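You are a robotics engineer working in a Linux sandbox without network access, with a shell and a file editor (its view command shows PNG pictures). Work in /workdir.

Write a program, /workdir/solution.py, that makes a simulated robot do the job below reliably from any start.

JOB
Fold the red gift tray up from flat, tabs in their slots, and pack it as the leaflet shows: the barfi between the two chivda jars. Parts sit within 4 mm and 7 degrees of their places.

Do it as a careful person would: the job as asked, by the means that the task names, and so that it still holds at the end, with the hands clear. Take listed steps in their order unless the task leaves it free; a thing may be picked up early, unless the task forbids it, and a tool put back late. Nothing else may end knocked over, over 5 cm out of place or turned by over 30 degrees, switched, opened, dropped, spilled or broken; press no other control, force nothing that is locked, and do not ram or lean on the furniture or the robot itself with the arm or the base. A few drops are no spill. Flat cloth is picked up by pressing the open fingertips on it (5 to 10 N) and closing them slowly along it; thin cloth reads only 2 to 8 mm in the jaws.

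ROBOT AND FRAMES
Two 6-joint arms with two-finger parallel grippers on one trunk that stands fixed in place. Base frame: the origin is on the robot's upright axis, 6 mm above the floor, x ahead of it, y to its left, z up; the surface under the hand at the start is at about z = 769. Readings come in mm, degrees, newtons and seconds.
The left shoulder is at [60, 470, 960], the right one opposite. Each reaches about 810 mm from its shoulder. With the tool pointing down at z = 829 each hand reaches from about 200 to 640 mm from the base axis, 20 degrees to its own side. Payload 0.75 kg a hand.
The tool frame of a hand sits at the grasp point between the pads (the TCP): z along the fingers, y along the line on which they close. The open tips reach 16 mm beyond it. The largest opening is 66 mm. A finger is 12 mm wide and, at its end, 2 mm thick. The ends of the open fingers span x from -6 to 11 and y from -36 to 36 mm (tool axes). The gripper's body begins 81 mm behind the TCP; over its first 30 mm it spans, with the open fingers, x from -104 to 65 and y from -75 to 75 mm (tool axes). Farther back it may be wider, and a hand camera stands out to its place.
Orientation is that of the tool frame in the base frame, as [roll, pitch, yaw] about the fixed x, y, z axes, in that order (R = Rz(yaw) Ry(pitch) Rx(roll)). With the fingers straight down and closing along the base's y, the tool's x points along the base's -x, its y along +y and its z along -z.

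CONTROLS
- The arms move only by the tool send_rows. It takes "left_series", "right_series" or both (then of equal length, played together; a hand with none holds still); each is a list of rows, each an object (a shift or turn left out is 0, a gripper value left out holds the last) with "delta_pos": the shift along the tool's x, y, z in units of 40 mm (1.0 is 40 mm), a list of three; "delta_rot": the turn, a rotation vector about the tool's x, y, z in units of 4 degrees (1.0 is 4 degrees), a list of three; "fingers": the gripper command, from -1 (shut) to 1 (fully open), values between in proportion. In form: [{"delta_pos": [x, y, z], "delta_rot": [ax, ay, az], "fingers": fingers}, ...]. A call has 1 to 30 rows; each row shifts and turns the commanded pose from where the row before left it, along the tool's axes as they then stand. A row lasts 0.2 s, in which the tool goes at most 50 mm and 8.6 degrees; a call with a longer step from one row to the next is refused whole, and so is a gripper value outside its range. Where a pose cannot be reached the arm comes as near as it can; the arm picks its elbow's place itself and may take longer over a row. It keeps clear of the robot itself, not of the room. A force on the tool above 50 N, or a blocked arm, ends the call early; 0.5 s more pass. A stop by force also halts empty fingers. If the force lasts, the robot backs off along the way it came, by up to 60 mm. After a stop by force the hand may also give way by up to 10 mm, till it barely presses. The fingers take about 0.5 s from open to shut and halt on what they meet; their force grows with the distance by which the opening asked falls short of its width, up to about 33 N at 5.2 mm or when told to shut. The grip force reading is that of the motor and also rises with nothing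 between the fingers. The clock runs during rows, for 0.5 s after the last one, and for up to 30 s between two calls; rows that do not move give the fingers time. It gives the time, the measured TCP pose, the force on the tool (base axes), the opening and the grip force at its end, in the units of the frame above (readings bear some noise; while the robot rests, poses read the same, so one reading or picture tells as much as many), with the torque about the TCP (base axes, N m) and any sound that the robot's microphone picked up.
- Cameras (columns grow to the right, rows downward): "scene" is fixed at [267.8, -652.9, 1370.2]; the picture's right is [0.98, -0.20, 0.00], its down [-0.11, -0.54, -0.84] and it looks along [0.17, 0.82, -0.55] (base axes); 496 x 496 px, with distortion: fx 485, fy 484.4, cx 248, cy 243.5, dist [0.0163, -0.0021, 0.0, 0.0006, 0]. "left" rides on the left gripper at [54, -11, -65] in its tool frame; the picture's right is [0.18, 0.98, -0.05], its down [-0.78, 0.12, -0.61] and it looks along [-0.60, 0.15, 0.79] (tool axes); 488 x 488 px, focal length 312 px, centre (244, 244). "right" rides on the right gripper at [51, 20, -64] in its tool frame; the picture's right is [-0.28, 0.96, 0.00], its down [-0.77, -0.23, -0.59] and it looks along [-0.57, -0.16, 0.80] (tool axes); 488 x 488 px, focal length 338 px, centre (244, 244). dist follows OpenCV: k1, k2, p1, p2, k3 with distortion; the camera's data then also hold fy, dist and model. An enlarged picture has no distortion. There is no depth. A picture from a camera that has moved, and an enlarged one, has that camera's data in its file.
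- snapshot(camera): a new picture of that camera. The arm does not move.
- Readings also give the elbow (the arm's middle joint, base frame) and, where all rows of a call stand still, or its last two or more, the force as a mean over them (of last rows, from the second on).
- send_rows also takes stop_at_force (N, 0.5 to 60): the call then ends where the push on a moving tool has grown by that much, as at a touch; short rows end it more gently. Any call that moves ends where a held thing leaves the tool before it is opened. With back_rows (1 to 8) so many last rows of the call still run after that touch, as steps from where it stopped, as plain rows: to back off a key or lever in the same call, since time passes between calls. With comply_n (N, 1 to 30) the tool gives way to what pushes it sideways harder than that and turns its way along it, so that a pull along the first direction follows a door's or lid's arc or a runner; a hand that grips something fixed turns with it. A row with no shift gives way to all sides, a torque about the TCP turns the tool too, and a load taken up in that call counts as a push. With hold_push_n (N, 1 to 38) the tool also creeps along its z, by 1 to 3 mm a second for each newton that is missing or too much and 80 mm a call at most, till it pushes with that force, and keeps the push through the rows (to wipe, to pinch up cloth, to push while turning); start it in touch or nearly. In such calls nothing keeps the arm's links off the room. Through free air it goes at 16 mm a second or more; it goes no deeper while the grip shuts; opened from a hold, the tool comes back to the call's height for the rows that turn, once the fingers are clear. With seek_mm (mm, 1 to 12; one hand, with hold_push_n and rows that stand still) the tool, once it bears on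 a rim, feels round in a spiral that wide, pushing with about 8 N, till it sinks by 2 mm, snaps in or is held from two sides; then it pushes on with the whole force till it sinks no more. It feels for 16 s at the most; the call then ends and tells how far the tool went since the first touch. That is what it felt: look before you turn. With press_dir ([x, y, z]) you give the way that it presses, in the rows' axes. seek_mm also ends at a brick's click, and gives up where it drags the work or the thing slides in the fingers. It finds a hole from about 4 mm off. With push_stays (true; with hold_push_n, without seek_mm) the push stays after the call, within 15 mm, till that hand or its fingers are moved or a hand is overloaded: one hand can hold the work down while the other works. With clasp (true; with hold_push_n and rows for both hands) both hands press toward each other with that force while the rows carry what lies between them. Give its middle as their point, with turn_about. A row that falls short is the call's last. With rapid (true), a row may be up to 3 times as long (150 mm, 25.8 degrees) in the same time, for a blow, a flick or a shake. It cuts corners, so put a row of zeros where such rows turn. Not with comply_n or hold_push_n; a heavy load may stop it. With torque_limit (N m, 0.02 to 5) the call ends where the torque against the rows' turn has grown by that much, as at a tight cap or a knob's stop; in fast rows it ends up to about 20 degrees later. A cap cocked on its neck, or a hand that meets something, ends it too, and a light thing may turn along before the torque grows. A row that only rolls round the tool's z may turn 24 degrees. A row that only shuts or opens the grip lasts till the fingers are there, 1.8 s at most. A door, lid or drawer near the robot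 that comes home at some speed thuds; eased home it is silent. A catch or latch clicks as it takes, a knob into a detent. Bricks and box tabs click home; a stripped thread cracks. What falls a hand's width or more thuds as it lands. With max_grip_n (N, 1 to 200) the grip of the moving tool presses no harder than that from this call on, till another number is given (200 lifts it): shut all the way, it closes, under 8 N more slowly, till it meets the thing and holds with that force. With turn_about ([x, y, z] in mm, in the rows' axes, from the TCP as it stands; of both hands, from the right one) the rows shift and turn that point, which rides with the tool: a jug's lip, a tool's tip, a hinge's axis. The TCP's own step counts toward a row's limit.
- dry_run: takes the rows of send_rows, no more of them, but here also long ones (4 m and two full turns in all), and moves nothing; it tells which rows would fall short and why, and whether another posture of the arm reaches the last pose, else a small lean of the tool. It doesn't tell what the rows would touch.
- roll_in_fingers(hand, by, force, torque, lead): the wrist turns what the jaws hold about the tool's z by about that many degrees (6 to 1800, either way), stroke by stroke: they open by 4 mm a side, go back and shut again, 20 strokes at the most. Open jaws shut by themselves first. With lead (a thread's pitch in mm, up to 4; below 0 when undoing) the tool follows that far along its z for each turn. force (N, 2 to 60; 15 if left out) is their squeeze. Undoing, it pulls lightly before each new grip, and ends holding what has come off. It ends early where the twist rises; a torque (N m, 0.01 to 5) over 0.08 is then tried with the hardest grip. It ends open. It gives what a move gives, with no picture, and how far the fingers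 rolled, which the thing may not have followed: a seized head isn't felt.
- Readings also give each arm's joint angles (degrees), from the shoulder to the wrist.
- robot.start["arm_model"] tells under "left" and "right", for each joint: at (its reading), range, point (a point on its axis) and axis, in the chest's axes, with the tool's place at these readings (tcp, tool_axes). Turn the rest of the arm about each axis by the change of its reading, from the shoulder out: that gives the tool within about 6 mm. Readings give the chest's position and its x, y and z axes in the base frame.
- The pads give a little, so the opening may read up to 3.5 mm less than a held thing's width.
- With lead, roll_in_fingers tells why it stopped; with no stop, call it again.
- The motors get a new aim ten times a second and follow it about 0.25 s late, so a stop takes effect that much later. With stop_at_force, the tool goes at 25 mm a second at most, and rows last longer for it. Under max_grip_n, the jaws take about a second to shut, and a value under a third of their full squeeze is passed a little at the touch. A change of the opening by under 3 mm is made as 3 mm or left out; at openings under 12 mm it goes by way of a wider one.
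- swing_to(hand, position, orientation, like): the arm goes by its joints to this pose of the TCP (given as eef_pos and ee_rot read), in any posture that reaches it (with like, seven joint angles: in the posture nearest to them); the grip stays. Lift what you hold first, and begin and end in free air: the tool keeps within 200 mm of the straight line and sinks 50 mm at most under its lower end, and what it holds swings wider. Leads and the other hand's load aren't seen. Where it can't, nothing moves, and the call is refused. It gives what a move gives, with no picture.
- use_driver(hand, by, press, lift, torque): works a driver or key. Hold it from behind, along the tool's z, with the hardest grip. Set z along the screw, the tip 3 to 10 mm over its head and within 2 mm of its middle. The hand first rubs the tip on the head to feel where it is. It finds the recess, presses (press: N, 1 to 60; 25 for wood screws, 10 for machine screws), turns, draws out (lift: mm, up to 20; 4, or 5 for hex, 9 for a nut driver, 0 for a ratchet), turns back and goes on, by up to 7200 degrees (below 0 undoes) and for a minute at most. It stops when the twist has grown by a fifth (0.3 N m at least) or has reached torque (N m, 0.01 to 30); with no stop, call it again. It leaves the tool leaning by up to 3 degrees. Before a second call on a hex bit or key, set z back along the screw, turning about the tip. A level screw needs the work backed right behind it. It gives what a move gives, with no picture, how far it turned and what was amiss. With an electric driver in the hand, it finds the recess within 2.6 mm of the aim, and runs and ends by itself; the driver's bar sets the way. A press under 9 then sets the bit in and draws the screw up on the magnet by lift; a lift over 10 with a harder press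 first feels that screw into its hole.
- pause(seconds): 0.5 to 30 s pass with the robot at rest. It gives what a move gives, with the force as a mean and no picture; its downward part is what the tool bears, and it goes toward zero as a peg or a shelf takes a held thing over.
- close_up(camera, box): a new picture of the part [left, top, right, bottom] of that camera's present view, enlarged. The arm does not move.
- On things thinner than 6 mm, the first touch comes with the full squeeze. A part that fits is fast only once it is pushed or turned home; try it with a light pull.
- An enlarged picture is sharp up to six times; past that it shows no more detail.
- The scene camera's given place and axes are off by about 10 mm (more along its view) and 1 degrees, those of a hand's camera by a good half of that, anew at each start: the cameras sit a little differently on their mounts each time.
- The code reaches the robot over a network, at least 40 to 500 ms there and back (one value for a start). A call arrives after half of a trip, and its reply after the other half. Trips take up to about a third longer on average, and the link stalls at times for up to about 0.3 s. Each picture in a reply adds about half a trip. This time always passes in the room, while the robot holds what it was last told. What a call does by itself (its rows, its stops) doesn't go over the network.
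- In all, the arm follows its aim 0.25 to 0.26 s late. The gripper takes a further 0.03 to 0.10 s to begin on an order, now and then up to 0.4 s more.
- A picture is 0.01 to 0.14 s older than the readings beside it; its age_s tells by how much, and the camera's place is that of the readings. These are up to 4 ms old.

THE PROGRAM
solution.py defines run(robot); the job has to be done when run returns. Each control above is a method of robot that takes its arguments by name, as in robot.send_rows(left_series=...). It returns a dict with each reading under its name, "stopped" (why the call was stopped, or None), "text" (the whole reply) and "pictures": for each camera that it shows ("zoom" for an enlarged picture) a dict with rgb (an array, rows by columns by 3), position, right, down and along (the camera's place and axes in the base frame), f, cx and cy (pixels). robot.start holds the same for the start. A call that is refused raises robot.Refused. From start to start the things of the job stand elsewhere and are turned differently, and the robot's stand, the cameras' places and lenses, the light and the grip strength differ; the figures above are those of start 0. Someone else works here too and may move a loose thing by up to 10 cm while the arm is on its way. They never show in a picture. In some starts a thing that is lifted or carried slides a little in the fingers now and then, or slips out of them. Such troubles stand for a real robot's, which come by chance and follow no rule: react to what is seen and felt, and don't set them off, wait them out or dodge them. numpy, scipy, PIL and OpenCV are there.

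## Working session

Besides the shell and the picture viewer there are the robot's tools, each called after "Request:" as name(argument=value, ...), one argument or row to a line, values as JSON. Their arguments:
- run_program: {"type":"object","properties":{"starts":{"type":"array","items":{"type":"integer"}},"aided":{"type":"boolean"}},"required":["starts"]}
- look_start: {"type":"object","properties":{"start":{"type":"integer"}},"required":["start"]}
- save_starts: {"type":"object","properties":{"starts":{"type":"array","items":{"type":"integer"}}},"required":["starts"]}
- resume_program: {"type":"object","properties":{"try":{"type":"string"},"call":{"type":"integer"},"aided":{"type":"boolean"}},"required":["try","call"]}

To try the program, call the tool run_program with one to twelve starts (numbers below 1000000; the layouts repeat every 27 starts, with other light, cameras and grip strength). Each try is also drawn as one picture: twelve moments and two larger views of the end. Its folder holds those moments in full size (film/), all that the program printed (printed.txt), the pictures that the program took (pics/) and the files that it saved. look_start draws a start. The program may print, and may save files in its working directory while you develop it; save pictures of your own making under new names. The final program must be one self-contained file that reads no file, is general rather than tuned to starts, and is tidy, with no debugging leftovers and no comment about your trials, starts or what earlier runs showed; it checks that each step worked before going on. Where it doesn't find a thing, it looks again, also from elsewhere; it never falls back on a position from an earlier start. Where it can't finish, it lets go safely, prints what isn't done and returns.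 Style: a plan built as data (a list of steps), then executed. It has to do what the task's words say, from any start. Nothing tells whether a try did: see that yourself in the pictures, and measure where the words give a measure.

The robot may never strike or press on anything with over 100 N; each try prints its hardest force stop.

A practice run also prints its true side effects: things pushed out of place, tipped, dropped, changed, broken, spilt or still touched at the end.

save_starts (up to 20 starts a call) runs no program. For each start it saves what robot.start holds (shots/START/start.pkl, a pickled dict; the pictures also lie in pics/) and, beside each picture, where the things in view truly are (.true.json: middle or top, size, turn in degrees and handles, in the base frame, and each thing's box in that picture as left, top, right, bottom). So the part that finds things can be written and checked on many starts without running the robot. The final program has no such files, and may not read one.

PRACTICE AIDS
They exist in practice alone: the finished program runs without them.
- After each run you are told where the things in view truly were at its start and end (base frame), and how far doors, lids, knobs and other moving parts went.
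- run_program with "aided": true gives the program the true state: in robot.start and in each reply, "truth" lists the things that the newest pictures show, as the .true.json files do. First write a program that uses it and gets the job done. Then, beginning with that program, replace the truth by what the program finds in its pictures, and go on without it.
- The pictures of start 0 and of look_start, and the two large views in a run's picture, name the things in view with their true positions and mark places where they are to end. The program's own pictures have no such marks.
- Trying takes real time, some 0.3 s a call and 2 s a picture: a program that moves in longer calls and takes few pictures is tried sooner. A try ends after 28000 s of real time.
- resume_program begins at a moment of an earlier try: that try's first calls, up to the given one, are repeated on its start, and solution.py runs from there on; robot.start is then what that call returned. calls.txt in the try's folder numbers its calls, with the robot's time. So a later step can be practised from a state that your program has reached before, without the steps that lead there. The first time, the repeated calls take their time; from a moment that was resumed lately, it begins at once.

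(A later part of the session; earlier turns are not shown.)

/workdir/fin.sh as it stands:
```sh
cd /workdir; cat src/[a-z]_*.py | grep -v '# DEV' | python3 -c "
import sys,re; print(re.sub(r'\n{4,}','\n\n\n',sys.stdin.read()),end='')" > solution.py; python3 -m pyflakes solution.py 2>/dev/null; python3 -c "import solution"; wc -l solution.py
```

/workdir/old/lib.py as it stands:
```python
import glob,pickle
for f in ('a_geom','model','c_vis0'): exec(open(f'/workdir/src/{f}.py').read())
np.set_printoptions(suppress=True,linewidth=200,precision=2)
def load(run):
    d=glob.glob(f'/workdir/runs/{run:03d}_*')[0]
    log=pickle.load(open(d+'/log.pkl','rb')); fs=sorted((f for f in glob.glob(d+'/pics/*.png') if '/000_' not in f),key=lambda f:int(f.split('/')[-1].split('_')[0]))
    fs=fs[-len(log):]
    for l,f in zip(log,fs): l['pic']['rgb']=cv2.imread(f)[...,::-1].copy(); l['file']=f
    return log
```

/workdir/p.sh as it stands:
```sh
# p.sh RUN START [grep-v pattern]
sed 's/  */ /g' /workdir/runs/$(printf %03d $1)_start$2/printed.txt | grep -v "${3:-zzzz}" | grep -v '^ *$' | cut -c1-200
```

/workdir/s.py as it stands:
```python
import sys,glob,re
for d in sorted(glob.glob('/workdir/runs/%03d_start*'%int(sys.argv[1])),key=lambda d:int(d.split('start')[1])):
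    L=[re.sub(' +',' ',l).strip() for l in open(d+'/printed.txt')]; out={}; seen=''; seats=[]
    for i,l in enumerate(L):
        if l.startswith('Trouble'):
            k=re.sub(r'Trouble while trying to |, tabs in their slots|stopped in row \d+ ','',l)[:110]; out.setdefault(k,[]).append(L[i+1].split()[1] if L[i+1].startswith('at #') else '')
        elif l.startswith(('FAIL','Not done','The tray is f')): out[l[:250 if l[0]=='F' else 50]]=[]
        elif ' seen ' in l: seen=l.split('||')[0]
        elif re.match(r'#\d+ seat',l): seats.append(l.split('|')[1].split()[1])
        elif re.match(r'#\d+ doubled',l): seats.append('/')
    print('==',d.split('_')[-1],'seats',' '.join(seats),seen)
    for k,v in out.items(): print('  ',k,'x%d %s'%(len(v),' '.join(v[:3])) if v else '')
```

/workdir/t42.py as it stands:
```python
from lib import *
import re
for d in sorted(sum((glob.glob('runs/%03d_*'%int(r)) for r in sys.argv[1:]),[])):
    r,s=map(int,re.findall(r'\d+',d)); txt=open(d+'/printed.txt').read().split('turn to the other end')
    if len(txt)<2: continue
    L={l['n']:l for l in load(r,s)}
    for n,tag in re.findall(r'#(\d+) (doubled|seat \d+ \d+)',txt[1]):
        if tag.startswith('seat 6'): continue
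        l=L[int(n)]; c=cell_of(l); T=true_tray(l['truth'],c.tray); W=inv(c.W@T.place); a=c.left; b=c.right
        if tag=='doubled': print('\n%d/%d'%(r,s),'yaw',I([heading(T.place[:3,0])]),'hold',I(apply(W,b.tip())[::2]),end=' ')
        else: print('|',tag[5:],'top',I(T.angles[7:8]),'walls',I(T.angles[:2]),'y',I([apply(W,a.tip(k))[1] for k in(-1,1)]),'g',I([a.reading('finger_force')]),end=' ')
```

Request:
run_program(
  starts=[66,70,56,58,60,62],
  aided=true,
)

```text
start 66: the program ran to its end; ended at 1063 s after 602 calls; force stops 0; side effects: none; picture: runs/103_start66/film.png
truly, at the start (base frame, mm): gift tray middle [523.0, 208.0, 794.0], turned -72.0 degrees; barfi pack middle [663.0, -115.0, 818.0], turned -134.0 degrees; chivda jar middle [460.0, -116.0, 828.0], turned 102.0 degrees; chivda jar middle [566.0, -144.0, 828.0], turned -145.0 degrees; gift tray front wall middle [428.0, 176.0, 794.0], turned to 0.0 degrees (shut 90.0, open 0.0); gift tray left front ear middle [386.0, 305.0, 794.0], turned to 0.0 degrees (shut 90.0, open 0.0); gift tray right front ear middle [472.0, 47.0, 794.0], turned to 0.0 degrees (shut 90.0, open 0.0); gift tray left outer wall middle [479.0, 340.0, 794.0], turned to 0.0 degrees (shut 90.0, open 0.0); gift tray left wall top middle [468.0, 373.0, 794.0], turned to 0.0 degrees (shut 90.0, open 0.0); gift tray right outer wall middle [568.0, 75.0, 794.0], turned to 0.0 degrees (shut 90.0, open 0.0); gift tray left inner wall middle [457.0, 406.0, 794.0], turned to 0.0 degrees (shut 90.0, open 0.0); snack board middle [558.0, -133.0, 797.0], turned -89.0 degrees; gift tray right wall top middle [579.0, 42.0, 794.0], turned to 0.0 degrees (shut 90.0, open 0.0); gift tray back wall middle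 [619.0, 239.0, 794.0], turned to 0.0 degrees (shut 90.0, open 0.0); gift tray left back ear middle [574.0, 368.0, 794.0], turned to 0.0 degrees (shut 90.0, open 0.0); gift tray right inner wall middle [590.0, 9.0, 794.0], turned to 0.0 degrees (shut 90.0, open 0.0)
truly, at the end (base frame, mm): gift tray middle [439.0, 225.0, 794.0], turned 134.0 degrees; barfi pack middle [439.0, 227.0, 811.0], turned -136.0 degrees; chivda jar middle [396.0, 268.0, 821.0], turned 124.0 degrees; chivda jar middle [481.0, 182.0, 821.0], turned -132.0 degrees; gift tray right wall top middle [366.0, 301.0, 856.0], turned to 92.9 degrees (shut 90.0, open 0.0); gift tray back wall middle [389.0, 177.0, 825.0], turned to 89.5 degrees (shut 90.0, open 0.0); gift tray right outer wall middle [364.0, 304.0, 825.0], turned to 89.6 degrees (shut 90.0, open 0.0); gift tray right inner wall middle [369.0, 298.0, 825.0], turned to 86.5 degrees (shut 90.0, open 0.0); gift tray left back ear middle [484.0, 123.0, 824.0], turned to 89.6 degrees (shut 90.0, open 0.0); gift tray left wall top middle [511.0, 149.0, 856.0], turned to 93.9 degrees (shut 90.0, open 0.0); gift tray front wall middle [489.0, 273.0, 825.0], turned to 89.3 degrees (shut 90.0, open 0.0); gift tray left inner wall middle [509.0, 152.0, 825.0], turned to 85.5 degrees (shut 90.0, open 0.0)
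truly, parts that move: gift tray front wall turns from 90 (shut) to 0 (open) degrees: 0 at the start, -0.1 to 142.5 on the way, 89.3 at the end; gift tray left front ear turns from 90 (shut) to 0 (open) degrees: 0 at the start, -16.6 to 126.7 on the way, 89.6 at the end; gift tray right front ear turns from 90 (shut) to 0 (open) degrees: 0 at the start, -16.6 to 126.3 on the way, 89.6 at the end; gift tray left outer wall turns from 90 (shut) to 0 (open) degrees: 0 at the start, -0.1 to 93 on the way, 89.6 at the end; gift tray left wall top turns from 90 (shut) to 0 (open) degrees: 0 at the start, -0.8 to 95.3 on the way, 93.9 at the end; gift tray right outer wall turns from 90 (shut) to 0 (open) degrees: 0 at the start, -0.1 to 90.5 on the way, 89.6 at the end; gift tray left inner wall turns from 90 (shut) to 0 (open) degrees: 0 at the start, 0 to 122.8 on the way, 85.5 at the end; gift tray right wall top turns from 90 (shut) to 0 (open) degrees: 0 at the start, -0.5 to 95.1 on the way, 92.9 at the end

start 70: the program ran to its end; ended at 1114 s after 644 calls; force stops 0; side effects: none; picture: runs/103_start70/film.png
truly, at the start (base frame, mm): gift tray middle [325.0, 264.0, 731.0], turned -87.0 degrees; barfi pack middle [534.0, -114.0, 755.0], turned -124.0 degrees; chivda jar middle [362.0, -111.0, 765.0], turned 133.0 degrees; chivda jar middle [442.0, -100.0, 765.0], turned 131.0 degrees; gift tray right outer wall middle [333.0, 125.0, 731.0], turned to 0.0 degrees (shut 90.0, open 0.0); gift tray back wall middle [425.0, 270.0, 731.0], turned to 0.0 degrees (shut 90.0, open 0.0); gift tray right back ear middle [432.0, 134.0, 731.0], turned to 0.0 degrees (shut 90.0, open 0.0); gift tray right wall top middle [335.0, 90.0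, 731.0], turned to 0.0 degrees (shut 90.0, open 0.0); gift tray front wall middle [224.0, 258.0, 731.0], turned to 0.0 degrees (shut 90.0, open 0.0); gift tray right front ear middle [234.0, 123.0, 731.0], turned to 0.0 degrees (shut 90.0, open 0.0); gift tray right inner wall middle [337.0, 55.0, 731.0], turned to 0.0 degrees (shut 90.0, open 0.0); snack board middle [443.0, -111.0, 735.0], turned -85.0 degrees; gift tray left outer wall middle [317.0, 404.0, 731.0], turned to 0.0 degrees (shut 90.0, open 0.0); gift tray left back ear middle [416.0, 406.0, 731.0], turned to 0.0 degrees (shut 90.0, open 0.0); gift tray left front ear middle [218.0, 394.0, 731.0], turned to 0.0 degrees (shut 90.0, open 0.0); gift tray left wall top middle [315.0, 439.0, 731.0], turned to 0.0 degrees (shut 90.0, open 0.0)
truly, at the end (base frame, mm): gift tray middle [346.0, 266.0, 731.0], turned 71.0 degrees; barfi pack middle [346.0, 266.0, 749.0], turned 161.0 degrees; chivda jar middle [325.0, 207.0, 758.0], turned 134.0 degrees; chivda jar middle [365.0, 325.0, 758.0], turned 133.0 degrees; gift tray left wall top middle [311.0, 166.0, 794.0], turned to 94.8 degrees (shut 90.0, open 0.0); gift tray left outer wall middle [310.0, 163.0, 763.0], turned to 89.6 degrees (shut 90.0, open 0.0); gift tray left inner wall middle [312.0, 170.0, 763.0], turned to 84.5 degrees (shut 90.0, open 0.0); gift tray back wall middle [280.0, 288.0, 763.0], turned to 89.1 degrees (shut 90.0, open 0.0); gift tray left front ear middle [347.0, 154.0, 762.0], turned to 89.6 degrees (shut 90.0, open 0.0); gift tray right wall top middle [380.0, 365.0, 794.0], turned to 93.7 degrees (shut 90.0, open 0.0); gift tray front wall middle [411.0, 243.0, 763.0], turned to 89.1 degrees (shut 90.0, open 0.0);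 gift tray right back ear middle [344.0, 378.0, 762.0], turned to 89.6 degrees (shut 90.0, open 0.0); gift tray right inner wall middle [379.0, 362.0, 763.0], turned to 85.6 degrees (shut 90.0, open 0.0); gift tray right outer wall middle [381.0, 368.0, 763.0], turned to 89.6 degrees (shut 90.0, open 0.0); gift tray right front ear middle [416.0, 353.0, 762.0], turned to 89.6 degrees (shut 90.0, open 0.0); snack board middle [443.0, -111.0, 735.0], turned -85.0 degrees
truly, parts that move: gift tray right outer wall turns from 90 (shut) to 0 (open) degrees: 0 at the start, -0.1 to 90.5 on the way, 89.6 at the end; gift tray back wall turns from 90 (shut) to 0 (open) degrees: 0 at the start, 0 to 143 on the way, 89.1 at the end; gift tray right back ear turns from 90 (shut) to 0 (open) degrees: 0 at the start, -17 to 133.3 on the way, 89.6 at the end; gift tray right wall top turns from 90 (shut) to 0 (open) degrees: 0 at the start, -0.4 to 95.1 on the way, 93.7 at the end; gift tray front wall turns from 90 (shut) to 0 (open) degrees: 0 at the start, 0 to 144.4 on the way, 89.1 at the end; gift tray right front ear turns from 90 (shut) to 0 (open) degrees: 0 at the start, -21.3 to 132.7 on the way, 89.6 at the end; gift tray right inner wall turns from 90 (shut) to 0 (open) degrees: 0 at the start, 0 to 136.1 on the way, 85.6 at the end; gift tray left outer wall turns from 90 (shut) to 0 (open) degrees: 0 at the start, -0.1 to 95.4 on the way, 89.6 at the end

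start 56: the program ran to its end; ended at 1272 s after 679 calls; force stops 0; side effects: none; picture: runs/103_start56/film.png
truly, at the start (base frame, mm): gift tray middle [487.0, 83.0, 810.0], turned -110.0 degrees; barfi pack middle [656.0, -256.0, 835.0], turned 7.0 degrees; chivda jar middle [461.0, -238.0, 844.0], turned -94.0 degrees; chivda jar middle [546.0, -239.0, 844.0], turned -97.0 degrees; gift tray right front ear middle [348.0, -12.0, 810.0], turned to 0.0 degrees (shut 90.0, open 0.0); gift tray front wall middle [392.0, 117.0, 810.0], turned to 0.0 degrees (shut 90.0, open 0.0); gift tray right outer wall middle [440.0, -49.0, 810.0], turned to 0.0 degrees (shut 90.0, open 0.0); gift tray right wall top middle [428.0, -82.0, 810.0], turned to 0.0 degrees (shut 90.0, open 0.0); gift tray right inner wall middle [417.0, -114.0, 810.0], turned to 0.0 degrees (shut 90.0, open 0.0); gift tray left front ear middle [439.0, 244.0, 810.0], turned to 0.0 degrees (shut 90.0, open 0.0); gift tray right back ear middle [535.0, -79.0, 810.0], turned to 0.0 degrees (shut 90.0, open 0.0); gift tray left outer wall middle [534.0, 215.0, 810.0], turned to 0.0 degrees (shut 90.0, open 0.0); gift tray back wall middle [582.0, 49.0, 810.0], turned to 0.0 degrees (shut 90.0, open 0.0); gift tray left wall top middle [546.0, 248.0, 810.0], turned to 0.0 degrees (shut 90.0, open 0.0); snack board middle [562.0, -249.0, 813.0], turned -99.0 degrees; gift tray left inner wall middle [557.0, 280.0, 810.0], turned to 0.0 degrees (shut 90.0, open 0.0)
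truly, at the end (base frame, mm): gift tray middle [422.0, 171.0, 810.0], turned 86.0 degrees; barfi pack middle [421.0, 172.0, 827.0], turned -4.0 degrees; chivda jar middle [427.0, 232.0, 837.0], turned -101.0 degrees; chivda jar middle [417.0, 111.0, 837.0], turned -101.0 degrees; gift tray right wall top middle [430.0, 276.0, 872.0], turned to 93.7 degrees (shut 90.0, open 0.0); gift tray back wall middle [353.0, 176.0, 841.0], turned to 89.3 degrees (shut 90.0, open 0.0); gift tray right outer wall middle [430.0, 279.0, 841.0], turned to 89.6 degrees (shut 90.0, open 0.0); gift tray right inner wall middle [429.0, 272.0, 841.0], turned to 85.6 degrees (shut 90.0, open 0.0); snack board middle [562.0, -249.0, 813.0], turned -99.0 degrees
truly, parts that move: gift tray right front ear turns from 90 (shut) to 0 (open) degrees: 0 at the start, -26.4 to 138.9 on the way, 89.6 at the end; gift tray front wall turns from 90 (shut) to 0 (open) degrees: 0 at the start, 0 to 146.2 on the way, 89.1 at the end; gift tray right outer wall turns from 90 (shut) to 0 (open) degrees: 0 at the start, -0.1 to 90.5 on the way, 89.6 at the end; gift tray right wall top turns from 90 (shut) to 0 (open) degrees: 0 at the start, -1.1 to 95.1 on the way, 93.7 at the end; gift tray right inner wall turns from 90 (shut) to 0 (open) degrees: 0 at the start, 0 to 134.5 on the way, 85.6 at the end; gift tray left front ear turns from 90 (shut) to 0 (open) degrees: 0 at the start, -26.4 to 140.9 on the way, 89.6 at the end; gift tray right back ear turns from 90 (shut) to 0 (open) degrees: 0 at the start, -7.5 to 117.6 on the way, 89.6 at the end; gift tray left outer wall turns from 90 (shut) to 0 (open) degrees: 0 at the start, -0.3 to 93.2 on the way, 89.6 at the end

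start 58: the program ran to its end; ended at 1173 s after 584 calls; force stops 1, the hardest at 50 N; side effects: none; picture: runs/103_start58/film.png
truly, at the start (base frame, mm): gift tray middle [508.0, 225.0, 785.0], turned -105.0 degrees; barfi pack middle [573.0, -138.0, 810.0], turned -155.0 degrees; chivda jar middle [395.0, -116.0, 820.0], turned -92.0 degrees; chivda jar middle [475.0, -145.0, 820.0], turned 41.0 degrees; gift tray right front ear middle [377.0, 119.0, 785.0], turned to 0.0 degrees (shut 90.0, open 0.0); gift tray right outer wall middle [471.0, 90.0, 785.0], turned to 0.0 degrees (shut 90.0, open 0.0); gift tray right wall top middle [462.0, 56.0, 785.0], turned to 0.0 degrees (shut 90.0, open 0.0); gift tray front wall middle [411.0, 251.0, 785.0], turned to 0.0 degrees (shut 90.0, open 0.0); gift tray right inner wall middle [453.0, 23.0, 785.0], turned to 0.0 degrees (shut 90.0, open 0.0); snack board middle [481.0, -121.0, 789.0], turned -94.0 degrees; gift tray right back ear middle [568.0, 67.0, 785.0], turned to 0.0 degrees (shut 90.0, open 0.0); gift tray left front ear middle [448.0, 382.0, 785.0], turned to 0.0 degrees (shut 90.0, open 0.0); gift tray back wall middle [605.0, 198.0, 785.0], turned to 0.0 degrees (shut 90.0, open 0.0); gift tray left outer wall middle [545.0, 360.0, 785.0], turned to 0.0 degrees (shut 90.0, open 0.0); gift tray left wall top middle [554.0, 393.0, 785.0], turned to 0.0 degrees (shut 90.0, open 0.0); tumbler middle [623.0, -327.0, 829.0], turned 8.0 degrees
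truly, at the end (base frame, mm): gift tray middle [453.0, 197.0, 785.0], turned 109.0 degrees; barfi pack middle [453.0, 196.0, 802.0], turned -161.0 degrees; chivda jar middle [433.0, 254.0, 812.0], turned -105.0 degrees; chivda jar middle [473.0, 138.0, 812.0], turned 30.0 degrees; gift tray back wall middle [388.0, 174.0, 816.0], turned to 89.6 degrees (shut 90.0, open 0.0); gift tray right wall top middle [418.0, 296.0, 848.0], turned to 93.6 degrees (shut 90.0, open 0.0); gift tray right inner wall middle [420.0, 293.0, 816.0], turned to 85.7 degrees (shut 90.0, open 0.0); gift tray right outer wall middle [417.0, 300.0, 817.0], turned to 89.6 degrees (shut 90.0, open 0.0); tumbler middle [623.0, -327.0, 829.0], turned 8.0 degrees; gift tray left wall top middle [489.0, 98.0, 848.0], turned to 94.4 degrees (shut 90.0, open 0.0); snack board middle [481.0, -121.0, 789.0], turned -94.0 degrees; gift tray left inner wall middle [487.0, 102.0, 816.0], turned to 84.9 degrees (shut 90.0, open 0.0); gift tray left outer wall middle [490.0, 95.0, 817.0], turned to 89.6 degrees (shut 90.0, open 0.0)
truly, parts that move: gift tray right front ear turns from 90 (shut) to 0 (open) degrees: 0 at the start, -23.2 to 140.1 on the way, 89.6 at the end; gift tray right outer wall turns from 90 (shut) to 0 (open) degrees: 0 at the start, -0.3 to 90.5 on the way, 89.6 at the end; gift tray right wall top turns from 90 (shut) to 0 (open) degrees: 0 at the start, -0.4 to 95.1 on the way, 93.6 at the end; gift tray front wall turns from 90 (shut) to 0 (open) degrees: 0 at the start, 0 to 145.5 on the way, 89.3 at the end; gift tray right inner wall turns from 90 (shut) to 0 (open) degrees: 0 at the start, 0 to 134.7 on the way, 85.7 at the end; gift tray right back ear turns from 90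 (shut) to 0 (open) degrees: 0 at the start, -11.1 to 126.9 on the way, 89.6 at the end; gift tray left front ear turns from 90 (shut) to 0 (open) degrees: 0 at the start, -23.2 to 140.7 on the way, 89.6 at the end; gift tray back wall turns from 90 (shut) to 0 (open) degrees: 0 at the start, 0 to 142.3 on the way, 89.6 at the end

start 60: the program ran to its end; ended at 1117 s after 575 calls; force stops 0; side effects: none; picture: runs/103_start60/film.png
truly, at the start (base frame, mm): gift tray middle [396.0, 333.0, 751.0], turned -86.0 degrees; barfi pack middle [534.0, 7.0, 775.0], turned -173.0 degrees; chivda jar middle [381.0, -123.0, 785.0], turned 45.0 degrees; chivda jar middle [447.0, -74.0, 785.0], turned -130.0 degrees; gift tray right outer wall middle [405.0, 193.0, 751.0], turned to 0.0 degrees (shut 90.0, open 0.0); gift tray right front ear middle [305.0, 190.0, 751.0], turned to 0.0 degrees (shut 90.0, open 0.0); gift tray right wall top middle [407.0, 158.0, 751.0], turned to 0.0 degrees (shut 90.0, open 0.0); gift tray right inner wall middle [409.0, 124.0, 751.0], turned to 0.0 degrees (shut 90.0, open 0.0); gift tray front wall middle [295.0, 326.0, 751.0], turned to 0.0 degrees (shut 90.0, open 0.0); snack board middle [471.0, -65.0, 754.0], turned -57.0 degrees; gift tray right back ear middle [504.0, 203.0, 751.0], turned to 0.0 degrees (shut 90.0, open 0.0); gift tray back wall middle [496.0, 339.0, 751.0], turned to 0.0 degrees (shut 90.0, open 0.0); gift tray left outer wall middle [386.0, 472.0, 751.0], turned to 0.0 degrees (shut 90.0, open 0.0); gift tray left front ear middle [288.0, 462.0, 751.0], turned to 0.0 degrees (shut 90.0, open 0.0); gift tray leaflet middle [714.0, 268.0, 883.0], turned -77.0 degrees; gift tray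 left back ear middle [486.0, 475.0, 751.0], turned to 0.0 degrees (shut 90.0, open 0.0)
truly, at the end (base frame, mm): gift tray middle [391.0, 211.0, 751.0], turned 95.0 degrees; barfi pack middle [392.0, 211.0, 769.0], turned -175.0 degrees; chivda jar middle [397.0, 150.0, 778.0], turned 67.0 degrees; chivda jar middle [386.0, 272.0, 778.0], turned -102.0 degrees; gift tray right wall top middle [382.0, 316.0, 814.0], turned to 93.8 degrees (shut 90.0, open 0.0); gift tray right outer wall middle [382.0, 319.0, 783.0], turned to 89.6 degrees (shut 90.0, open 0.0); gift tray right inner wall middle [382.0, 312.0, 783.0], turned to 85.6 degrees (shut 90.0, open 0.0); gift tray back wall middle [322.0, 205.0, 783.0], turned to 89.6 degrees (shut 90.0, open 0.0); gift tray front wall middle [460.0, 217.0, 783.0], turned to 89.3 degrees (shut 90.0, open 0.0); gift tray left wall top middle [401.0, 106.0, 814.0], turned to 94.1 degrees (shut 90.0, open 0.0)
truly, parts that move: gift tray right outer wall turns from 90 (shut) to 0 (open) degrees: 0 at the start, -0.1 to 90.5 on the way, 89.6 at the end; gift tray right front ear turns from 90 (shut) to 0 (open) degrees: 0 at the start, -29.6 to 139.6 on the way, 89.6 at the end; gift tray right wall top turns from 90 (shut) to 0 (open) degrees: 0 at the start, -0.3 to 95.1 on the way, 93.8 at the end; gift tray right inner wall turns from 90 (shut) to 0 (open) degrees: 0 at the start, -0.1 to 139.4 on the way, 85.6 at the end; gift tray front wall turns from 90 (shut) to 0 (open) degrees: 0 at the start, 0 to 147.7 on the way, 89.3 at the end; gift tray right back ear turns from 90 (shut) to 0 (open) degrees: 0 at the start, -17.6 to 131 on the way, 89.6 at the end; gift tray back wall turns from 90 (shut) to 0 (open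) degrees: 0 at the start, 0 to 144.6 on the way, 89.6 at the end; gift tray left outer wall turns from 90 (shut) to 0 (open) degrees: 0 at the start, -0.2 to 94.3 on the way, 89.6 at the end

start 62: the program ran to its end; ended at 1093 s after 588 calls; force stops 1, the hardest at 60 N; side effects: none; picture: runs/103_start62/film.png
truly, at the start (base frame, mm): gift tray middle [477.0, 176.0, 801.0], turned -90.0 degrees; barfi pack middle [691.0, -262.0, 826.0], turned 165.0 degrees; chivda jar middle [491.0, -208.0, 835.0], turned -50.0 degrees; chivda jar middle [605.0, -261.0, 835.0], turned -161.0 degrees; gift tray right front ear middle [377.0, 40.0, 801.0], turned to 0.0 degrees (shut 90.0, open 0.0); gift tray front wall middle [376.0, 176.0, 801.0], turned to 0.0 degrees (shut 90.0, open 0.0); gift tray right inner wall middle [476.0, -33.0, 801.0], turned to 0.0 degrees (shut 90.0, open 0.0); gift tray right outer wall middle [476.0, 36.0, 801.0], turned to 0.0 degrees (shut 90.0, open 0.0); gift tray right wall top middle [476.0, 1.0, 801.0], turned to 0.0 degrees (shut 90.0, open 0.0); snack board middle [593.0, -242.0, 805.0], turned -100.0 degrees; gift tray left front ear middle [378.0, 312.0, 801.0], turned to 0.0 degrees (shut 90.0, open 0.0); gift tray right back ear middle [575.0, 39.0, 801.0], turned to 0.0 degrees (shut 90.0, open 0.0); gift tray back wall middle [577.0, 175.0, 801.0], turned to 0.0 degrees (shut 90.0, open 0.0); gift tray left outer wall middle [478.0, 316.0, 801.0], turned to 0.0 degrees (shut 90.0, open 0.0); gift tray left wall top middle [478.0, 351.0, 801.0], turned to 0.0 degrees (shut 90.0, open 0.0)
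truly, at the end (base frame, mm): gift tray middle [382.0, 192.0, 801.0], turned 57.0 degrees; barfi pack middle [382.0, 193.0, 818.0], turned 147.0 degrees; chivda jar middle [416.0, 245.0, 828.0], turned -55.0 degrees; chivda jar middle [350.0, 142.0, 828.0], turned -168.0 degrees; snack board middle [593.0, -242.0, 805.0], turned -100.0 degrees
truly, parts that move: gift tray right front ear turns from 90 (shut) to 0 (open) degrees: 0 at the start, -20.3 to 141.1 on the way, 89.6 at the end; gift tray front wall turns from 90 (shut) to 0 (open) degrees: 0 at the start, 0 to 144.4 on the way, 89.1 at the end; gift tray right inner wall turns from 90 (shut) to 0 (open) degrees: 0 at the start, 0 to 137.9 on the way, 85.6 at the end; gift tray right outer wall turns from 90 (shut) to 0 (open) degrees: 0 at the start, -0.3 to 90.5 on the way, 89.6 at the end; gift tray right wall top turns from 90 (shut) to 0 (open) degrees: 0 at the start, -0.4 to 95.1 on the way, 93.7 at the end; gift tray left front ear turns from 90 (shut) to 0 (open) degrees: 0 at the start, -20.3 to 140.4 on the way, 89.6 at the end; gift tray right back ear turns from 90 (shut) to 0 (open) degrees: 0 at the start, -9.3 to 126.5 on the way, 89.6 at the end; gift tray back wall turns from 90 (shut) to 0 (open) degrees: 0 at the start, 0 to 141.3 on the way, 89.1 at the end
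```

```bash
cd /workdir && python3 s.py 103; python3 t42.py 103
```

```text
== start56 seats / 85 95 / 95 95 #677 t1265 seen b in 0.5 0.5 y89.9 (e -0.4 -0.6) | j in 61.4 -0.1 (e 0.2 0.6) | j in -60.1 1.1 (e 0.1 0.3) 
   raise one long wall half way: the left hand was stopped: left hand out of reach, approached as far as the arm  x1 #106
   The tray is folded and packed. 
== start58 seats / / 94 95 / 95 95 #582 t1165 seen b in -1.2 0.6 y90.1 (e -0.2 0.3) | j in 60.5 0.6 (e 0.0 0.2) | j in -62.1 1.8 (e 0.2 1.5) 
   close one end: the left hand was stopped: (right hand): the force on the tool passed its limit at 50 N (the re x1 #256
   The tray is folded and packed. 
== start60 seats / 93 95 / 95 95 #574 t1112 seen b in -0.9 -0.1 y89.6 (e -0.8 0.9) | j in -61.1 -0.5 (e 0.2 0.2) | j in 60.8 0.6 (e -0.4 1.0) 
   The tray is folded and packed. 
== start62 seats / 90 95 / 92 95 #586 t1085 seen b in 0.2 1.0 y89.7 (e -0.7 0.5) | j in -59.0 -0.3 (e 0.3 0.1) | j in 63.1 0.2 (e 0.1 -0.2) 
   The tray is folded and packed. 
== start66 seats / 95 95 / / 95 95 #600 t1056 seen b in 1.1 -1.3 y89.9 (e -0.4 0.1) | j in 60.4 2.2 (e -0.4 1.2) | j in -60.3 -1.3 (e -0.2 -1.0) 
   close the other end: the finger has missed the rim. x1 #374
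   The tray is folded and packed. 
== start70 seats / 90 95 / 91 95 #641 t1108 seen b in -0.0 -1.0 y89.9 (e -0.0 -1.0) | j in -62.5 0.5 (e 0.2 -0.2) | j in 62.4 0.7 (e 0.4 -0.6) 
   The tray is folded and packed. 

103/56 yaw 86 hold -93 69 | 15 47 top 95 walls 88 88 y -3 -49 g 13 
103/58 yaw 97 hold -92 67 | 15 42 top 95 walls 88 88 y -12 -58 g 13 
103/60 yaw 93 hold -89 69 | 15 42 top 95 walls 88 88 y -13 -60 g 10 
103/62 yaw 57 hold -91 67 | 15 52 top 92 walls 88 88 y -2 -49 g 14 
103/66 yaw 101 hold -88 66 
103/66 yaw 111 hold -91 67 | 15 37 top 95 walls 88 88 y -12 -58 g 10 
103/70 yaw 71 hold -95 67 | 15 52 top 91 walls 88 88 y -7 -54 g 12 
```

```bash
cd /workdir && rm -rf old/src_103 && cp -r src old/src_103; sh p.sh 103 58 'set_down\|settle\|let_go' | grep -B6 -A5 '50 N' | head -16 | cut -c1-180; echo; sh p.sh 103 62 'settle\|let_go' | grep -B5 -A4 'passed its limit\|60 N' | head -14 | cut -c1-180; echo;  sh p.sh 103 66 'set_down\|settle\|let_go' | grep -B5 -A2 'missed the rim' | cut -c1-180; sh p.sh 103 56 'set_down\|settle\|let_go' | grep -B4 -A2 'out of reach' | cut -c1-180
```

```text
> stand the end flap up
#230 upright 45 | 86 1 39 ( 75 73 88 88 ) | tips 85.9 0.1 106.6 / 87.5 0.1 107.8 F 3 2 -5 w 2.0 32.1 tray 0 -1 2 rel 86 2 / 88 2
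#235 t476 look at 426 270 69 | 75 73 77 75 -10 -1 41 3 49 3 0 -1 | ex 99 2 70 7 70 7 || err -0.5 0.2 0.0 0.5 | 75 73 76 73 -9 -1 43 0 48 0 0 0
> close one end, tabs in their slots
#241 curled | 95 10 82 ( 73 73 108 107 ) | tips 58.9 -0.4 66.5 / 107.9 -0.3 47.7 F 7 -1 12 w 52.5 0.1 tray 0 0 0 rel 58 0 / 107 1
#254 doubled | 90 58 122 ( 83 83 90 90 ) | tips 100.2 -1.1 24.6 / 108.9 -1.1 23.8 F 3 -7 0 w 8.8 25.8 tray 0 -1 0 rel 101 0 / 109 0
 STOPPED stopped in row 25 (right hand): the force on the tool passed its limit at 50 N (the readings are from after the stop); the commanded pose is now the measured one
Trouble while trying to close one end, tabs in their slots: the left hand was stopped: stopped in row 25 (right hand): the force on the tool passed its limit at 50 N (the readings 
 at #256 [('roll_end', 1447), ('go', 363)]
#267 t548 look at 426 272 69 | 80 79 80 79 -10 -1 52 35 72 1 0 -2 | ex 99 2 99 2 99 2 81 5 93 2 99 2 70 7 || err -1.0 -0.2 0.0 0.1 | 79 79 80 80 -9 -1 53 32 73 0 1 0
> hold the tray down
 glance 0.99 0.02 0.0 0.0
> close one end, tabs in their slots

> raise the other long wall
 glance 0.97 0.02 0.5 0.0
#161 t300 look at 458 186 92 | 86 61 -11 0 -12 0 -2 0 3 -1 0 3 | ex 99 3 99 3 || err 1.4 -0.6 0.0 0.4 | 85 62 -11 1 -11 0 0 0 0 0 0 0
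> raise the first long wall fully
 glance 0.91 0.01 0.8 0.0
 STOPPED stopped in row 15 (left hand): the force on the tool passed its limit at 60 N (the readings are from after the stop); the commanded pose is now the measured one
#173 t323 look at 431 179 97 | 86 66 -11 0 -12 -1 -1 0 1 -1 0 3 | ex 99 3 99 3 || err 0.6 0.0 0.0 -0.1 | 85 66 -11 0 -11 0 0 0 0 0 0 0
#175 t325 look at 431 179 97 | 86 66 -11 0 -12 0 -1 0 4 -1 0 3 | ex 99 3 99 3 || err 0.7 0.2 0.0 -0.1 | 85 66 -11 0 -11 0 0 0 0 0 0 0
> raise the first long wall fully
 glance 0.98 0.01 1.5 0.0

 STOPPED stopped in row 5 (left hand): the held thing left the tool; the commanded pose is now the measured one
 STOPPED stopped in row 3 (left hand): the held thing left the tool; the commanded pose is now the measured one
#363 curled | 90 8 130 ( 88 88 90 90 ) | tips 64.6 -1.8 35.8 / 101.3 -1.8 30.9 F 8 3 4 w 37.0 1.9 tray -9 -1 0 rel 74 -1 / 110 -1
#368 doubled | 90 54 124 ( 88 88 90 90 ) | tips 89.9 -0.9 17.7 / 100.5 -1.1 16.0 F -4 -3 3 w 10.8 33.2 tray -9 0 0 rel 99 0 / 109 0
#371 climbed | 90 58 121 ( 88 88 90 90 ) | tips 96.2 -12.0 43.5 / 103.9 -55.2 85.6 F -12 -4 -2 w 60.8 0.4 tray 3 3 7 rel 93 -18 / 100 -61
Trouble while trying to close the other end, tabs in their slots: the finger has missed the rim.
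 at #374 [('roll_end', 1449), ('seat', 1427)]
#385 t688 look at 426 159 113 | 88 88 82 82 90 90 50 3 50 90 90 90 | ex 84 7 84 7 84 7 87 13 99 2 84 7 75 12 || err 1.4 0.9 -0.0 -0.2 | 88 88 85 86 90 90 50 33 79 90 95 85
 pin -2.8 -3.7 1.5 62.3 -1.4 -> -3.3 1.8 61.0 -0.8 8.0
#97 t152 look at 460 344 70 | -1 19 1 -1 1 0 -2 0 0 -2 0 4 | ex 99 1 99 1 || err 0.8 -1.3 0.0 -0.7 | 0 18 1 1 0 0 0 0 0 0 0 0
> raise one long wall half way
 glance 0.84 0.01 1.1 0.1
Trouble while trying to raise one long wall half way: the left hand was stopped: left hand out of reach, approached as far as the arm can.
 at #106 [('pinch_up', 1182), ('go', 363)]
#113 t182 look at 457 343 71 | -1 38 1 0 1 0 -1 0 0 -2 0 4 | ex 99 1 || err 1.1 -1.2 0.0 0.0 | 0 39 1 1 0 0 1 0 0 0 0 0
```

```bash
cd /workdir && cat src/f_fold.py; sed -n '161,175p' runs/103_start62/calls.txt; grep -h "passed its limit" runs/09[0-9]_*/printed.txt runs/10*/printed.txt | grep STOPPED | sed 's/  */ /g' | cut -c1-100
```

```text
# ---------------------------------------------------------------- folding

HOVER = 130.0  # height of the fingertips between two pieces of work


class Plane:
    """Waypoints in an upright plane of the tray, with the jaws closing in that plane.

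    A place in it is (outward, height); flip picks one of the two ways round that the hand can be."""

    def __init__(self, tray, x, y, outward, flip=1):
        self.frame, self.flip = tray.place @ level(x, y, 0, outward - 90), flip

    def pose(self, tip, lean=0.0, width=0.0):
        """The inner finger's tip is at tip, and the hand leans inward by lean."""
        return self.frame @ at_tip(turn(X, lean) @ facing(-Z, self.flip * Y), (0, *tip), -self.flip, width)

    def __call__(self, tip, lean=0.0, width=0.0, press=0.0, squeeze=0.0, toward=270):
        return self.pose(tip, lean, width), max(0.0, width - squeeze), self.frame[:3, :3] @ (0, *(press * ray(toward)))


def easier_flip(arm, poses, stretch=0.98):
    """The way round in which the hand goes through poses(flip) with the least roll of its wrist; None if in neither."""
    rolls = {flip: max(abs(arm.solve(T)[5]) for T in poses(flip)) for flip in (1, -1) if arm.reaches(*poses(flip), stretch=stretch)}
    return min(rolls, key=rolls.get, default=None)


def springs_back_to(peak):
    return 0.6 * (min(peak, 146) - 12)


def pinch_stroke(length, rest, most):
    """How a flap that rests at an angle is bent further by one hand, which leans by no more than most.

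    One fingertip pins the card down inside the crease. The other finger takes the flap's edge along as the hand leans
    over, and once the flap lies along that finger, its tip squeezes the flap down.
    Gives how far inside the pin is, and rows of (the flap's angle, lean, opening) for the edge and for the tip."""
    out, up = length * ray(rest)
    inside = float(np.clip(OPEN - 2.5 + 0.08 * up - out, 3, 55))
    most = min(most, np.interp(inside, (10, 21, 40, 55), (55, 50, 35, 21)))

    def tip_gap(angle, lean):
        return (1.5 + ray(angle) @ (1.5 + 2 * ray(lean)[1], inside)) / ray(angle - lean)[1]

    by_edge = []
    for angle in np.arange(rest, 150, 3.0):
        edge = length * ray(angle) + (inside, -2)
        across = math.sqrt(max(1.0, edge @ edge - up * up))
        lean = heading(edge) - heading((across, up))
        if by_edge and (lean > most or angle - lean > 80):
            break
        by_edge.append((angle, lean, max(across - 0.08 * up - 2, tip_gap(angle, lean) if angle - lean > 60 else 0)))
    angle, lean, _ = by_edge[-1]
    if angle - lean < 65:
        return inside, by_edge, []
    last = np.interp(inside, (12, 21, 40, 55), (135, 143, 153, 156))
    by_tip = [(a, np.interp(a, (angle, last - 12), (lean, most))) for a in span(angle, last, 4)]
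    return inside, by_edge, [(a, k, tip_gap(a, k)) for a, k in by_tip]


def pinch_poses(plane, most):
    return [plane.pose((0, HOVER), 0, OPEN)] + [plane.pose((-inside, CARD), lean, width) for inside, lean, width in
                                                ((0, -2, OPEN), (10, 0.4 * most, 60), (10, 0.7 * most, 60), (10, most, 50), (22, most - 5, 18))]


def supported(cell, points, stretch):
    """Whether the table is under all these points. The less stretch is allowed, the more room to spare is asked for."""
    return np.min(cell.map.room(points)) > 2 + (0.98 - stretch) * 400


def pinch_spot(cell, tray, creases, most, stretch=0.98):
    """The first of these places on a crease at which the left hand can pinch, and the way round; None if at none."""
    for crease in creases:
        flip = easier_flip(cell.left, lambda flip: pinch_poses(Plane(tray, *crease, flip), most), stretch)
        if flip and supported(cell, tray.at(*crease[:2]), stretch):
            return crease, flip
    return None


def pinch_up(cell, index, length, creases, most):
    """Bend a flap further with one stroke of the left hand. A place on its crease is x, y and the outward direction."""
    arm, spot = cell.left, pinch_spot(cell, cell.tray, creases, most)
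    if spot is None:
        raise Trouble("the crease is out of reach")
    crease, flip = spot
    approach(cell, Plane(cell.tray, *crease, flip).pose((0, HOVER), 0, OPEN))
    before, at = cell.tray, Plane(cell.tray, *crease, flip)
    rest = max(0.0, before.angles[index])
    out, up = length * ray(rest)
    inside, by_edge, by_tip = pinch_stroke(length, rest, most)
    expected = max(rest, springs_back_to((by_edge + by_tip)[-1][0]))
    pin = max(-inside, out + 3 - OPEN - 0.08 * up), CARD
    clear, width = max(pin[0], (out - OPEN) / 2), by_edge[0][2]
    back = [row for row in (by_edge + by_tip)[::-2] if row[0] > expected - 6]
    lean, flat = back[-1][1], rest < 15

    def squeeze(width):
        """The limit on the grip only holds while the jaws are not told to open, so a flat flap gets one order."""
        return width - by_edge[-1][2] + 6 if flat else 8

    arm.go(at((clear, up + 14), -2.2, OPEN), grip=10 if flat else 8)
    arm.trim()
    if flat:
        arm.settle(at.pose((pin[0], 8), -2.2, OPEN))
    else:
        arm.go(at((clear, 12), -2.2, OPEN), at((pin[0], 7), -2.2, OPEN), step=6)
    arm.go(at(pin, -2.2, OPEN), at(pin, -2.2, OPEN, 30), step=6)
    if flat: t0 = [apply(inv(at.frame), arm.tip(f * flip))[1:] for f in (-1, 1)]  # DEV
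    arm.go(at(pin, -2.2, width, 30, squeeze(width)), wait=3)
    if flat: print('   pin %.1f' % pin[0], F1(np.ravel(t0)), '->', F1(np.ravel([apply(inv(at.frame), arm.tip(f * flip))[1:] for f in (-1, 1)])), arm.reading('finger_force'))  # DEV
    if flat and apply(inv(at.frame), arm.tip(-flip))[1] > 3.5 and arm.reading("finger_force") < 4:
        raise Trouble("the finger has missed the flap's edge")
    press = 30 + np.clip(24 - arm.reading("force")[2], -4, 8)
    with contextlib.suppress(Trouble):  # a flap that slips off early has still gained something
        arm.go(*[at(pin, lean, width, press, squeeze(width)) for _, lean, width in by_edge])
        if by_tip:
            arm.go(*[at(pin, lean, width, press + 2, 1.5) for _, lean, width in by_tip], wait=1, grip=25)
        arm.go(*[at(pin, lean, width, 28, flat * squeeze(width)) for _, lean, width in back])
    arm.go(at(pin, lean, OPEN, 20), wait=2)
    free = np.clip(length * ray(expected - 15)[0] + 10 - OPEN * ray(lean)[0], pin[0], 0)
    arm.go(at((pin[0], 8), lean, OPEN), at((free, 25), lean, OPEN), at((free, 80), lean, OPEN), at((0, HOVER), 0, OPEN))
    cell.tray = before.bent({index: expected})
    survey(cell, before)


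def wall_pinch(tray, side):
    """A long wall's length, where it can be pinched, and how far. A flat one leaves the jaws room only at its ears."""
    if tray.angles[WALLS[side]] < 15:
        return 60.2, [(x, side * HALF_WIDTH, side * 90) for x in (118, -118)], 50
    return WALL, [(x, side * HALF_WIDTH, side * 90) for x in (15, -40, 60, -85, 90)], 55


INNER_CREASE = [(END_CREASES[2], 0, 0)]
161 300.0 s snapshot
162 302.3 s swing_to
163 302.5 s snapshot
164 304.3 s send_rows
165 307.9 s send_rows
166 309.0 s send_rows
167 310.5 s send_rows
168 313.3 s send_rows
169 316.9 s send_rows
170 319.2 s send_rows
171 321.5 s send_rows
172 322.9 s swing_to
173 323.1 s snapshot
174 325.4 s swing_to
175 325.6 s snapshot
 STOPPED stopped in row 21 (left hand): the force on the tool passed its limit at 50 N (the readings
 STOPPED stopped (right hand): the force on the tool passed its limit at 68 N (the readings are from
 STOPPED stopped in row 4 (left hand): the force on the tool passed its limit at 50 N (the readings 
 STOPPED stopped in row 11 (left hand): the force on the tool passed its limit at 57 N (the readings
 STOPPED stopped in row 11 (left hand): the force on the tool passed its limit at 63 N (the readings
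 STOPPED stopped in row 11 (left hand): the force on the tool passed its limit at 59 N (the readings
 STOPPED stopped in row 2 (left hand): the force on the tool passed its limit at 53 N (the readings 
 STOPPED stopped in row 25 (right hand): the force on the tool passed its limit at 50 N (the reading
 STOPPED stopped in row 15 (left hand): the force on the tool passed its limit at 60 N (the readings
```

```bash
cd /workdir && sh fin.sh; wc -l solution.py; grep -n "DEV\|DEBUG\|truth\|pickle\|open(" solution.py; cat src/a_geom.py | head -60; cat src/h_move.py
```

```text
2084 solution.py
2084 solution.py
import contextlib
import math
import re
from collections import namedtuple
from functools import partial

import cv2
import numpy as np
from scipy.ndimage import grey_erosion, map_coordinates
from scipy.optimize import least_squares
from scipy.spatial.distance import cdist
from scipy.spatial.transform import Rotation

X, Y, Z = np.eye(3)
SIDE = {"left": 1.0, "right": -1.0}


def unit(v):
    v = np.asarray(v, float)
    return v / np.linalg.norm(v)


def rotvec(v):
    return cv2.Rodrigues(np.asarray(v, float))[0]


def turn(axis, degrees):
    return rotvec(unit(axis) * math.radians(degrees))


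def log_rot(R):
    return Rotation.from_matrix(R).as_rotvec()


def pose(R=None, p=(0, 0, 0)):
    T = np.eye(4)
    if R is not None:
        T[:3, :3] = R
    T[:3, 3] = p
    return T


def inv(T):
    return pose(T[:3, :3].T, -T[:3, :3].T @ T[:3, 3])


def apply(T, points):
    return np.asarray(points, float) @ T[:3, :3].T + T[:3, 3]


def about(point, axis, degrees):
    R = turn(axis, degrees)
    return pose(R, np.asarray(point, float) - R @ point)


def facing(z, y):
    """Tool axes with the fingers along z, closing as nearly as can be along y."""
    z = unit(z)
    x = unit(np.cross(y, z))
    return np.column_stack([x, np.cross(z, x), z])


# ---------------------------------------------------------------- moving the tray

# Limits on an arm's stretch and on the room round the tray. The first leave room to drift; the last are for a crowded table.
MARGINS = ((0.94, 14), (0.96, 8), (0.972, 2), (0.972, -10))
FOLLOWS = 0.92  # the share of their way that the tray goes with fingertips pressed on it


def suits_wall(cell, tray, stretch, side):
    stages = (tray, tray.bent({WALLS[side]: 45}))
    return all(pinch_spot(cell, tray, *wall_pinch(stage, side)[1:], stretch) for stage in stages)


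def suits_end(cell, tray, stretch):
    for_hand = apply(tray.place, [(300, 60, 0), (300, -60, 0), (380, 60, 0), (380, -60, 0), (150, -135, 0), (70, -125, 0)])
    return (tray.place[1, 0] > 0.5 and cell.map.room(for_hand, True).min() > (0.98 - stretch) * 300 - 5
            and holding_pose(cell.right, tray, stretch) is not None and roll_way(cell, tray, stretch)
            and all(ear_flip(cell, tray, side, stretch) for side in WALLS)
            and pinch_spot(cell, tray, INNER_CREASE, 40, stretch))


def route(cell, handle, suits, turns):
    """The places through which the tray can slide, held at a point of it, to the nearest one that suits."""
    tray, pivot = cell.tray, cell.tray.at(*handle)
    shifts = np.stack(np.meshgrid(np.arange(-300, 301, 15.0), np.arange(-450, 451, 15.0), 0, indexing="ij"), -1)
    rotations = np.array([turn(Z, a) for a in turns])

    def room(points, overhang):
        hull = cv2.convexHull(np.float32(points[:, :2]))[:, 0]
        rim = np.vstack([np.linspace(a, b, int(np.linalg.norm(b - a) / 50) + 1, False) for a, b in zip(hull, np.roll(hull, 1, 0))])
        return np.min([cell.map.room(pivot + shifts + rotations @ ((*p, pivot[2]) - pivot), overhang) for p in rim], axis=0)

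    def place(index):
        return pose(None, shifts[index[0], index[1], 0]) @ about(pivot, Z, turns[index[2]]) @ tray.place

    held = [[cell.left.reaches(pose(cell.left.leaning(p, 0), p), stretch=0.96) for p in row] for row in pivot + shifts[:, :, 0]]
    spare = np.minimum(room(tray.corners(), True), room(apply(tray.place, FLOOR[0]), False) + 25)
    toll = (np.maximum(0, 25 - spare) / 3) ** 2 + 200 * ~np.array(held)[..., None]
    steps = np.linalg.norm((np.indices((3, 3, 3)).T - 1) * (15, 15, 20), axis=-1).T
    cost, start = np.full(toll.shape, 1e6), tuple(np.array(toll.shape) // 2)
    cost[start] = 0
    for _ in range(90):
        cost = np.minimum(cost, grey_erosion(cost, structure=-steps, mode="nearest") + toll)
    for stretch, least in MARGINS:
        options = np.argwhere((spare > least) & np.array(held)[..., None] & (cost < 4000))
        for index in options[np.argsort(cost[tuple(options.T)])]:
            if suits(cell, Tray(place(index), tray.angles), stretch):
                path, padded = [index], np.pad(cost, 1, constant_values=1e6)
                while tuple(path[-1]) != start:
                    i, j, k = path[-1]
                    around = padded[i:i + 3, j:j + 3, k:k + 3] + np.where(steps, steps, 1e6)
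                    path.append(path[-1] - 1 + np.unravel_index(np.argmin(around), around.shape))
                return [place(index) for index in path[::-1]]
    raise Trouble("there is no place for the tray within reach")


def drag(cell, suits):
    """Press two fingertips on the floor of the tray and draw it to a place that suits."""
    arm = cell.left
    handle = min(((x, y, CARD) for x in (-40, 0, 40) for y in (-20, 0, 20)),
                 key=lambda p: np.linalg.norm(cell.tray.at(*p) - arm.chain.shoulder) - 10 * min(60, cell.map.room(cell.tray.at(*p))))
    places = route(cell, handle, suits, [0])
    point = cell.tray.at(*handle)
    hovers = [raised(at_tip(arm.leaning(point, lean), point), HOVER) for lean in range(0, 45, 5)]
    hover = next((T for T in hovers if arm.reaches(T)), hovers[-1])
    approach(cell, hover)
    path = [at_tip(hover[:3, :3], point + (apply(place, handle) - point) / FOLLOWS) for place in places]
    arm.go((raised(path[0], 12), 60))
    press = 14
    arm.go((path[0], 60), (path[0], 60, -press * Z), step=6)
    for S, T in zip(path, path[1:]):
        arm.go((T, 60, 4 * unit(T[:3, 3] - S[:3, 3]) - press * Z), step=10)
        press = np.clip(press + 0.6 * (18 - arm.reading("force")[2]), 2, 24)
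    before, moved = cell.tray, FOLLOWS * (arm.now() - path[0])[:3, 3] * (1, 1, 0)
    arm.go(raised(arm.now(), 8))
    arm.rise(HOVER)
    cell.tray = Tray(pose(None, moved) @ before.place, before.angles)
    survey(cell, *[Tray(blend(before.place, cell.tray.place, t), before.angles) for t in np.arange(0, 1, 0.125)], shift=20)


def slide(cell, suits):
    """Take a standing wall between the fingers, and slide and turn the tray toward a place that suits."""
    arm, before = cell.left, cell.tray
    middle = apply(inv(before.place), before.corners())[:, 0].mean()
    side = min(WALLS, key=lambda side: np.linalg.norm(before.at(middle, side * HALF_WIDTH) - arm.chain.shoulder))
    places = route(cell, (middle, side * HALF_WIDTH, 55), suits, np.arange(-240, 241, 10))

    def held(place, flip):
        return place @ at_tip(facing(-Z, flip * Y), (middle, side * HALF_WIDTH, 38))

    def reached(flip):
        return next((n for n in range(len(places), 0, -1) if arm.reaches(*[held(place, flip) for place in places[:n]])), 0)

    flip = max((1, -1), key=reached)
    places = places[:reached(flip)]
    if len(places) < 2:
        raise Trouble("the tray's wall is out of reach")
    above = held(before.place @ pose(None, 8 * side * Y), flip)
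    approach(cell, arm.drawn_in(raised(above, 90)))
    arm.go((raised(above, 38), OPEN), grip=20)
    arm.trim()
    arm.go((above, OPEN), (held(before.place, flip), 30), (held(before.place, flip), 0), step=10, wait=4)
    arm.go(*[raised(held(place, flip), 3) for place in places], step=16, wait=1, grip=200)
    cell.tray = Tray(places[-1], before.angles)
    arm.go(held(places[-1], flip), (held(places[-1], flip), 40), wait=2)
    arm.rise(90)
    survey(cell, shift=15)
```

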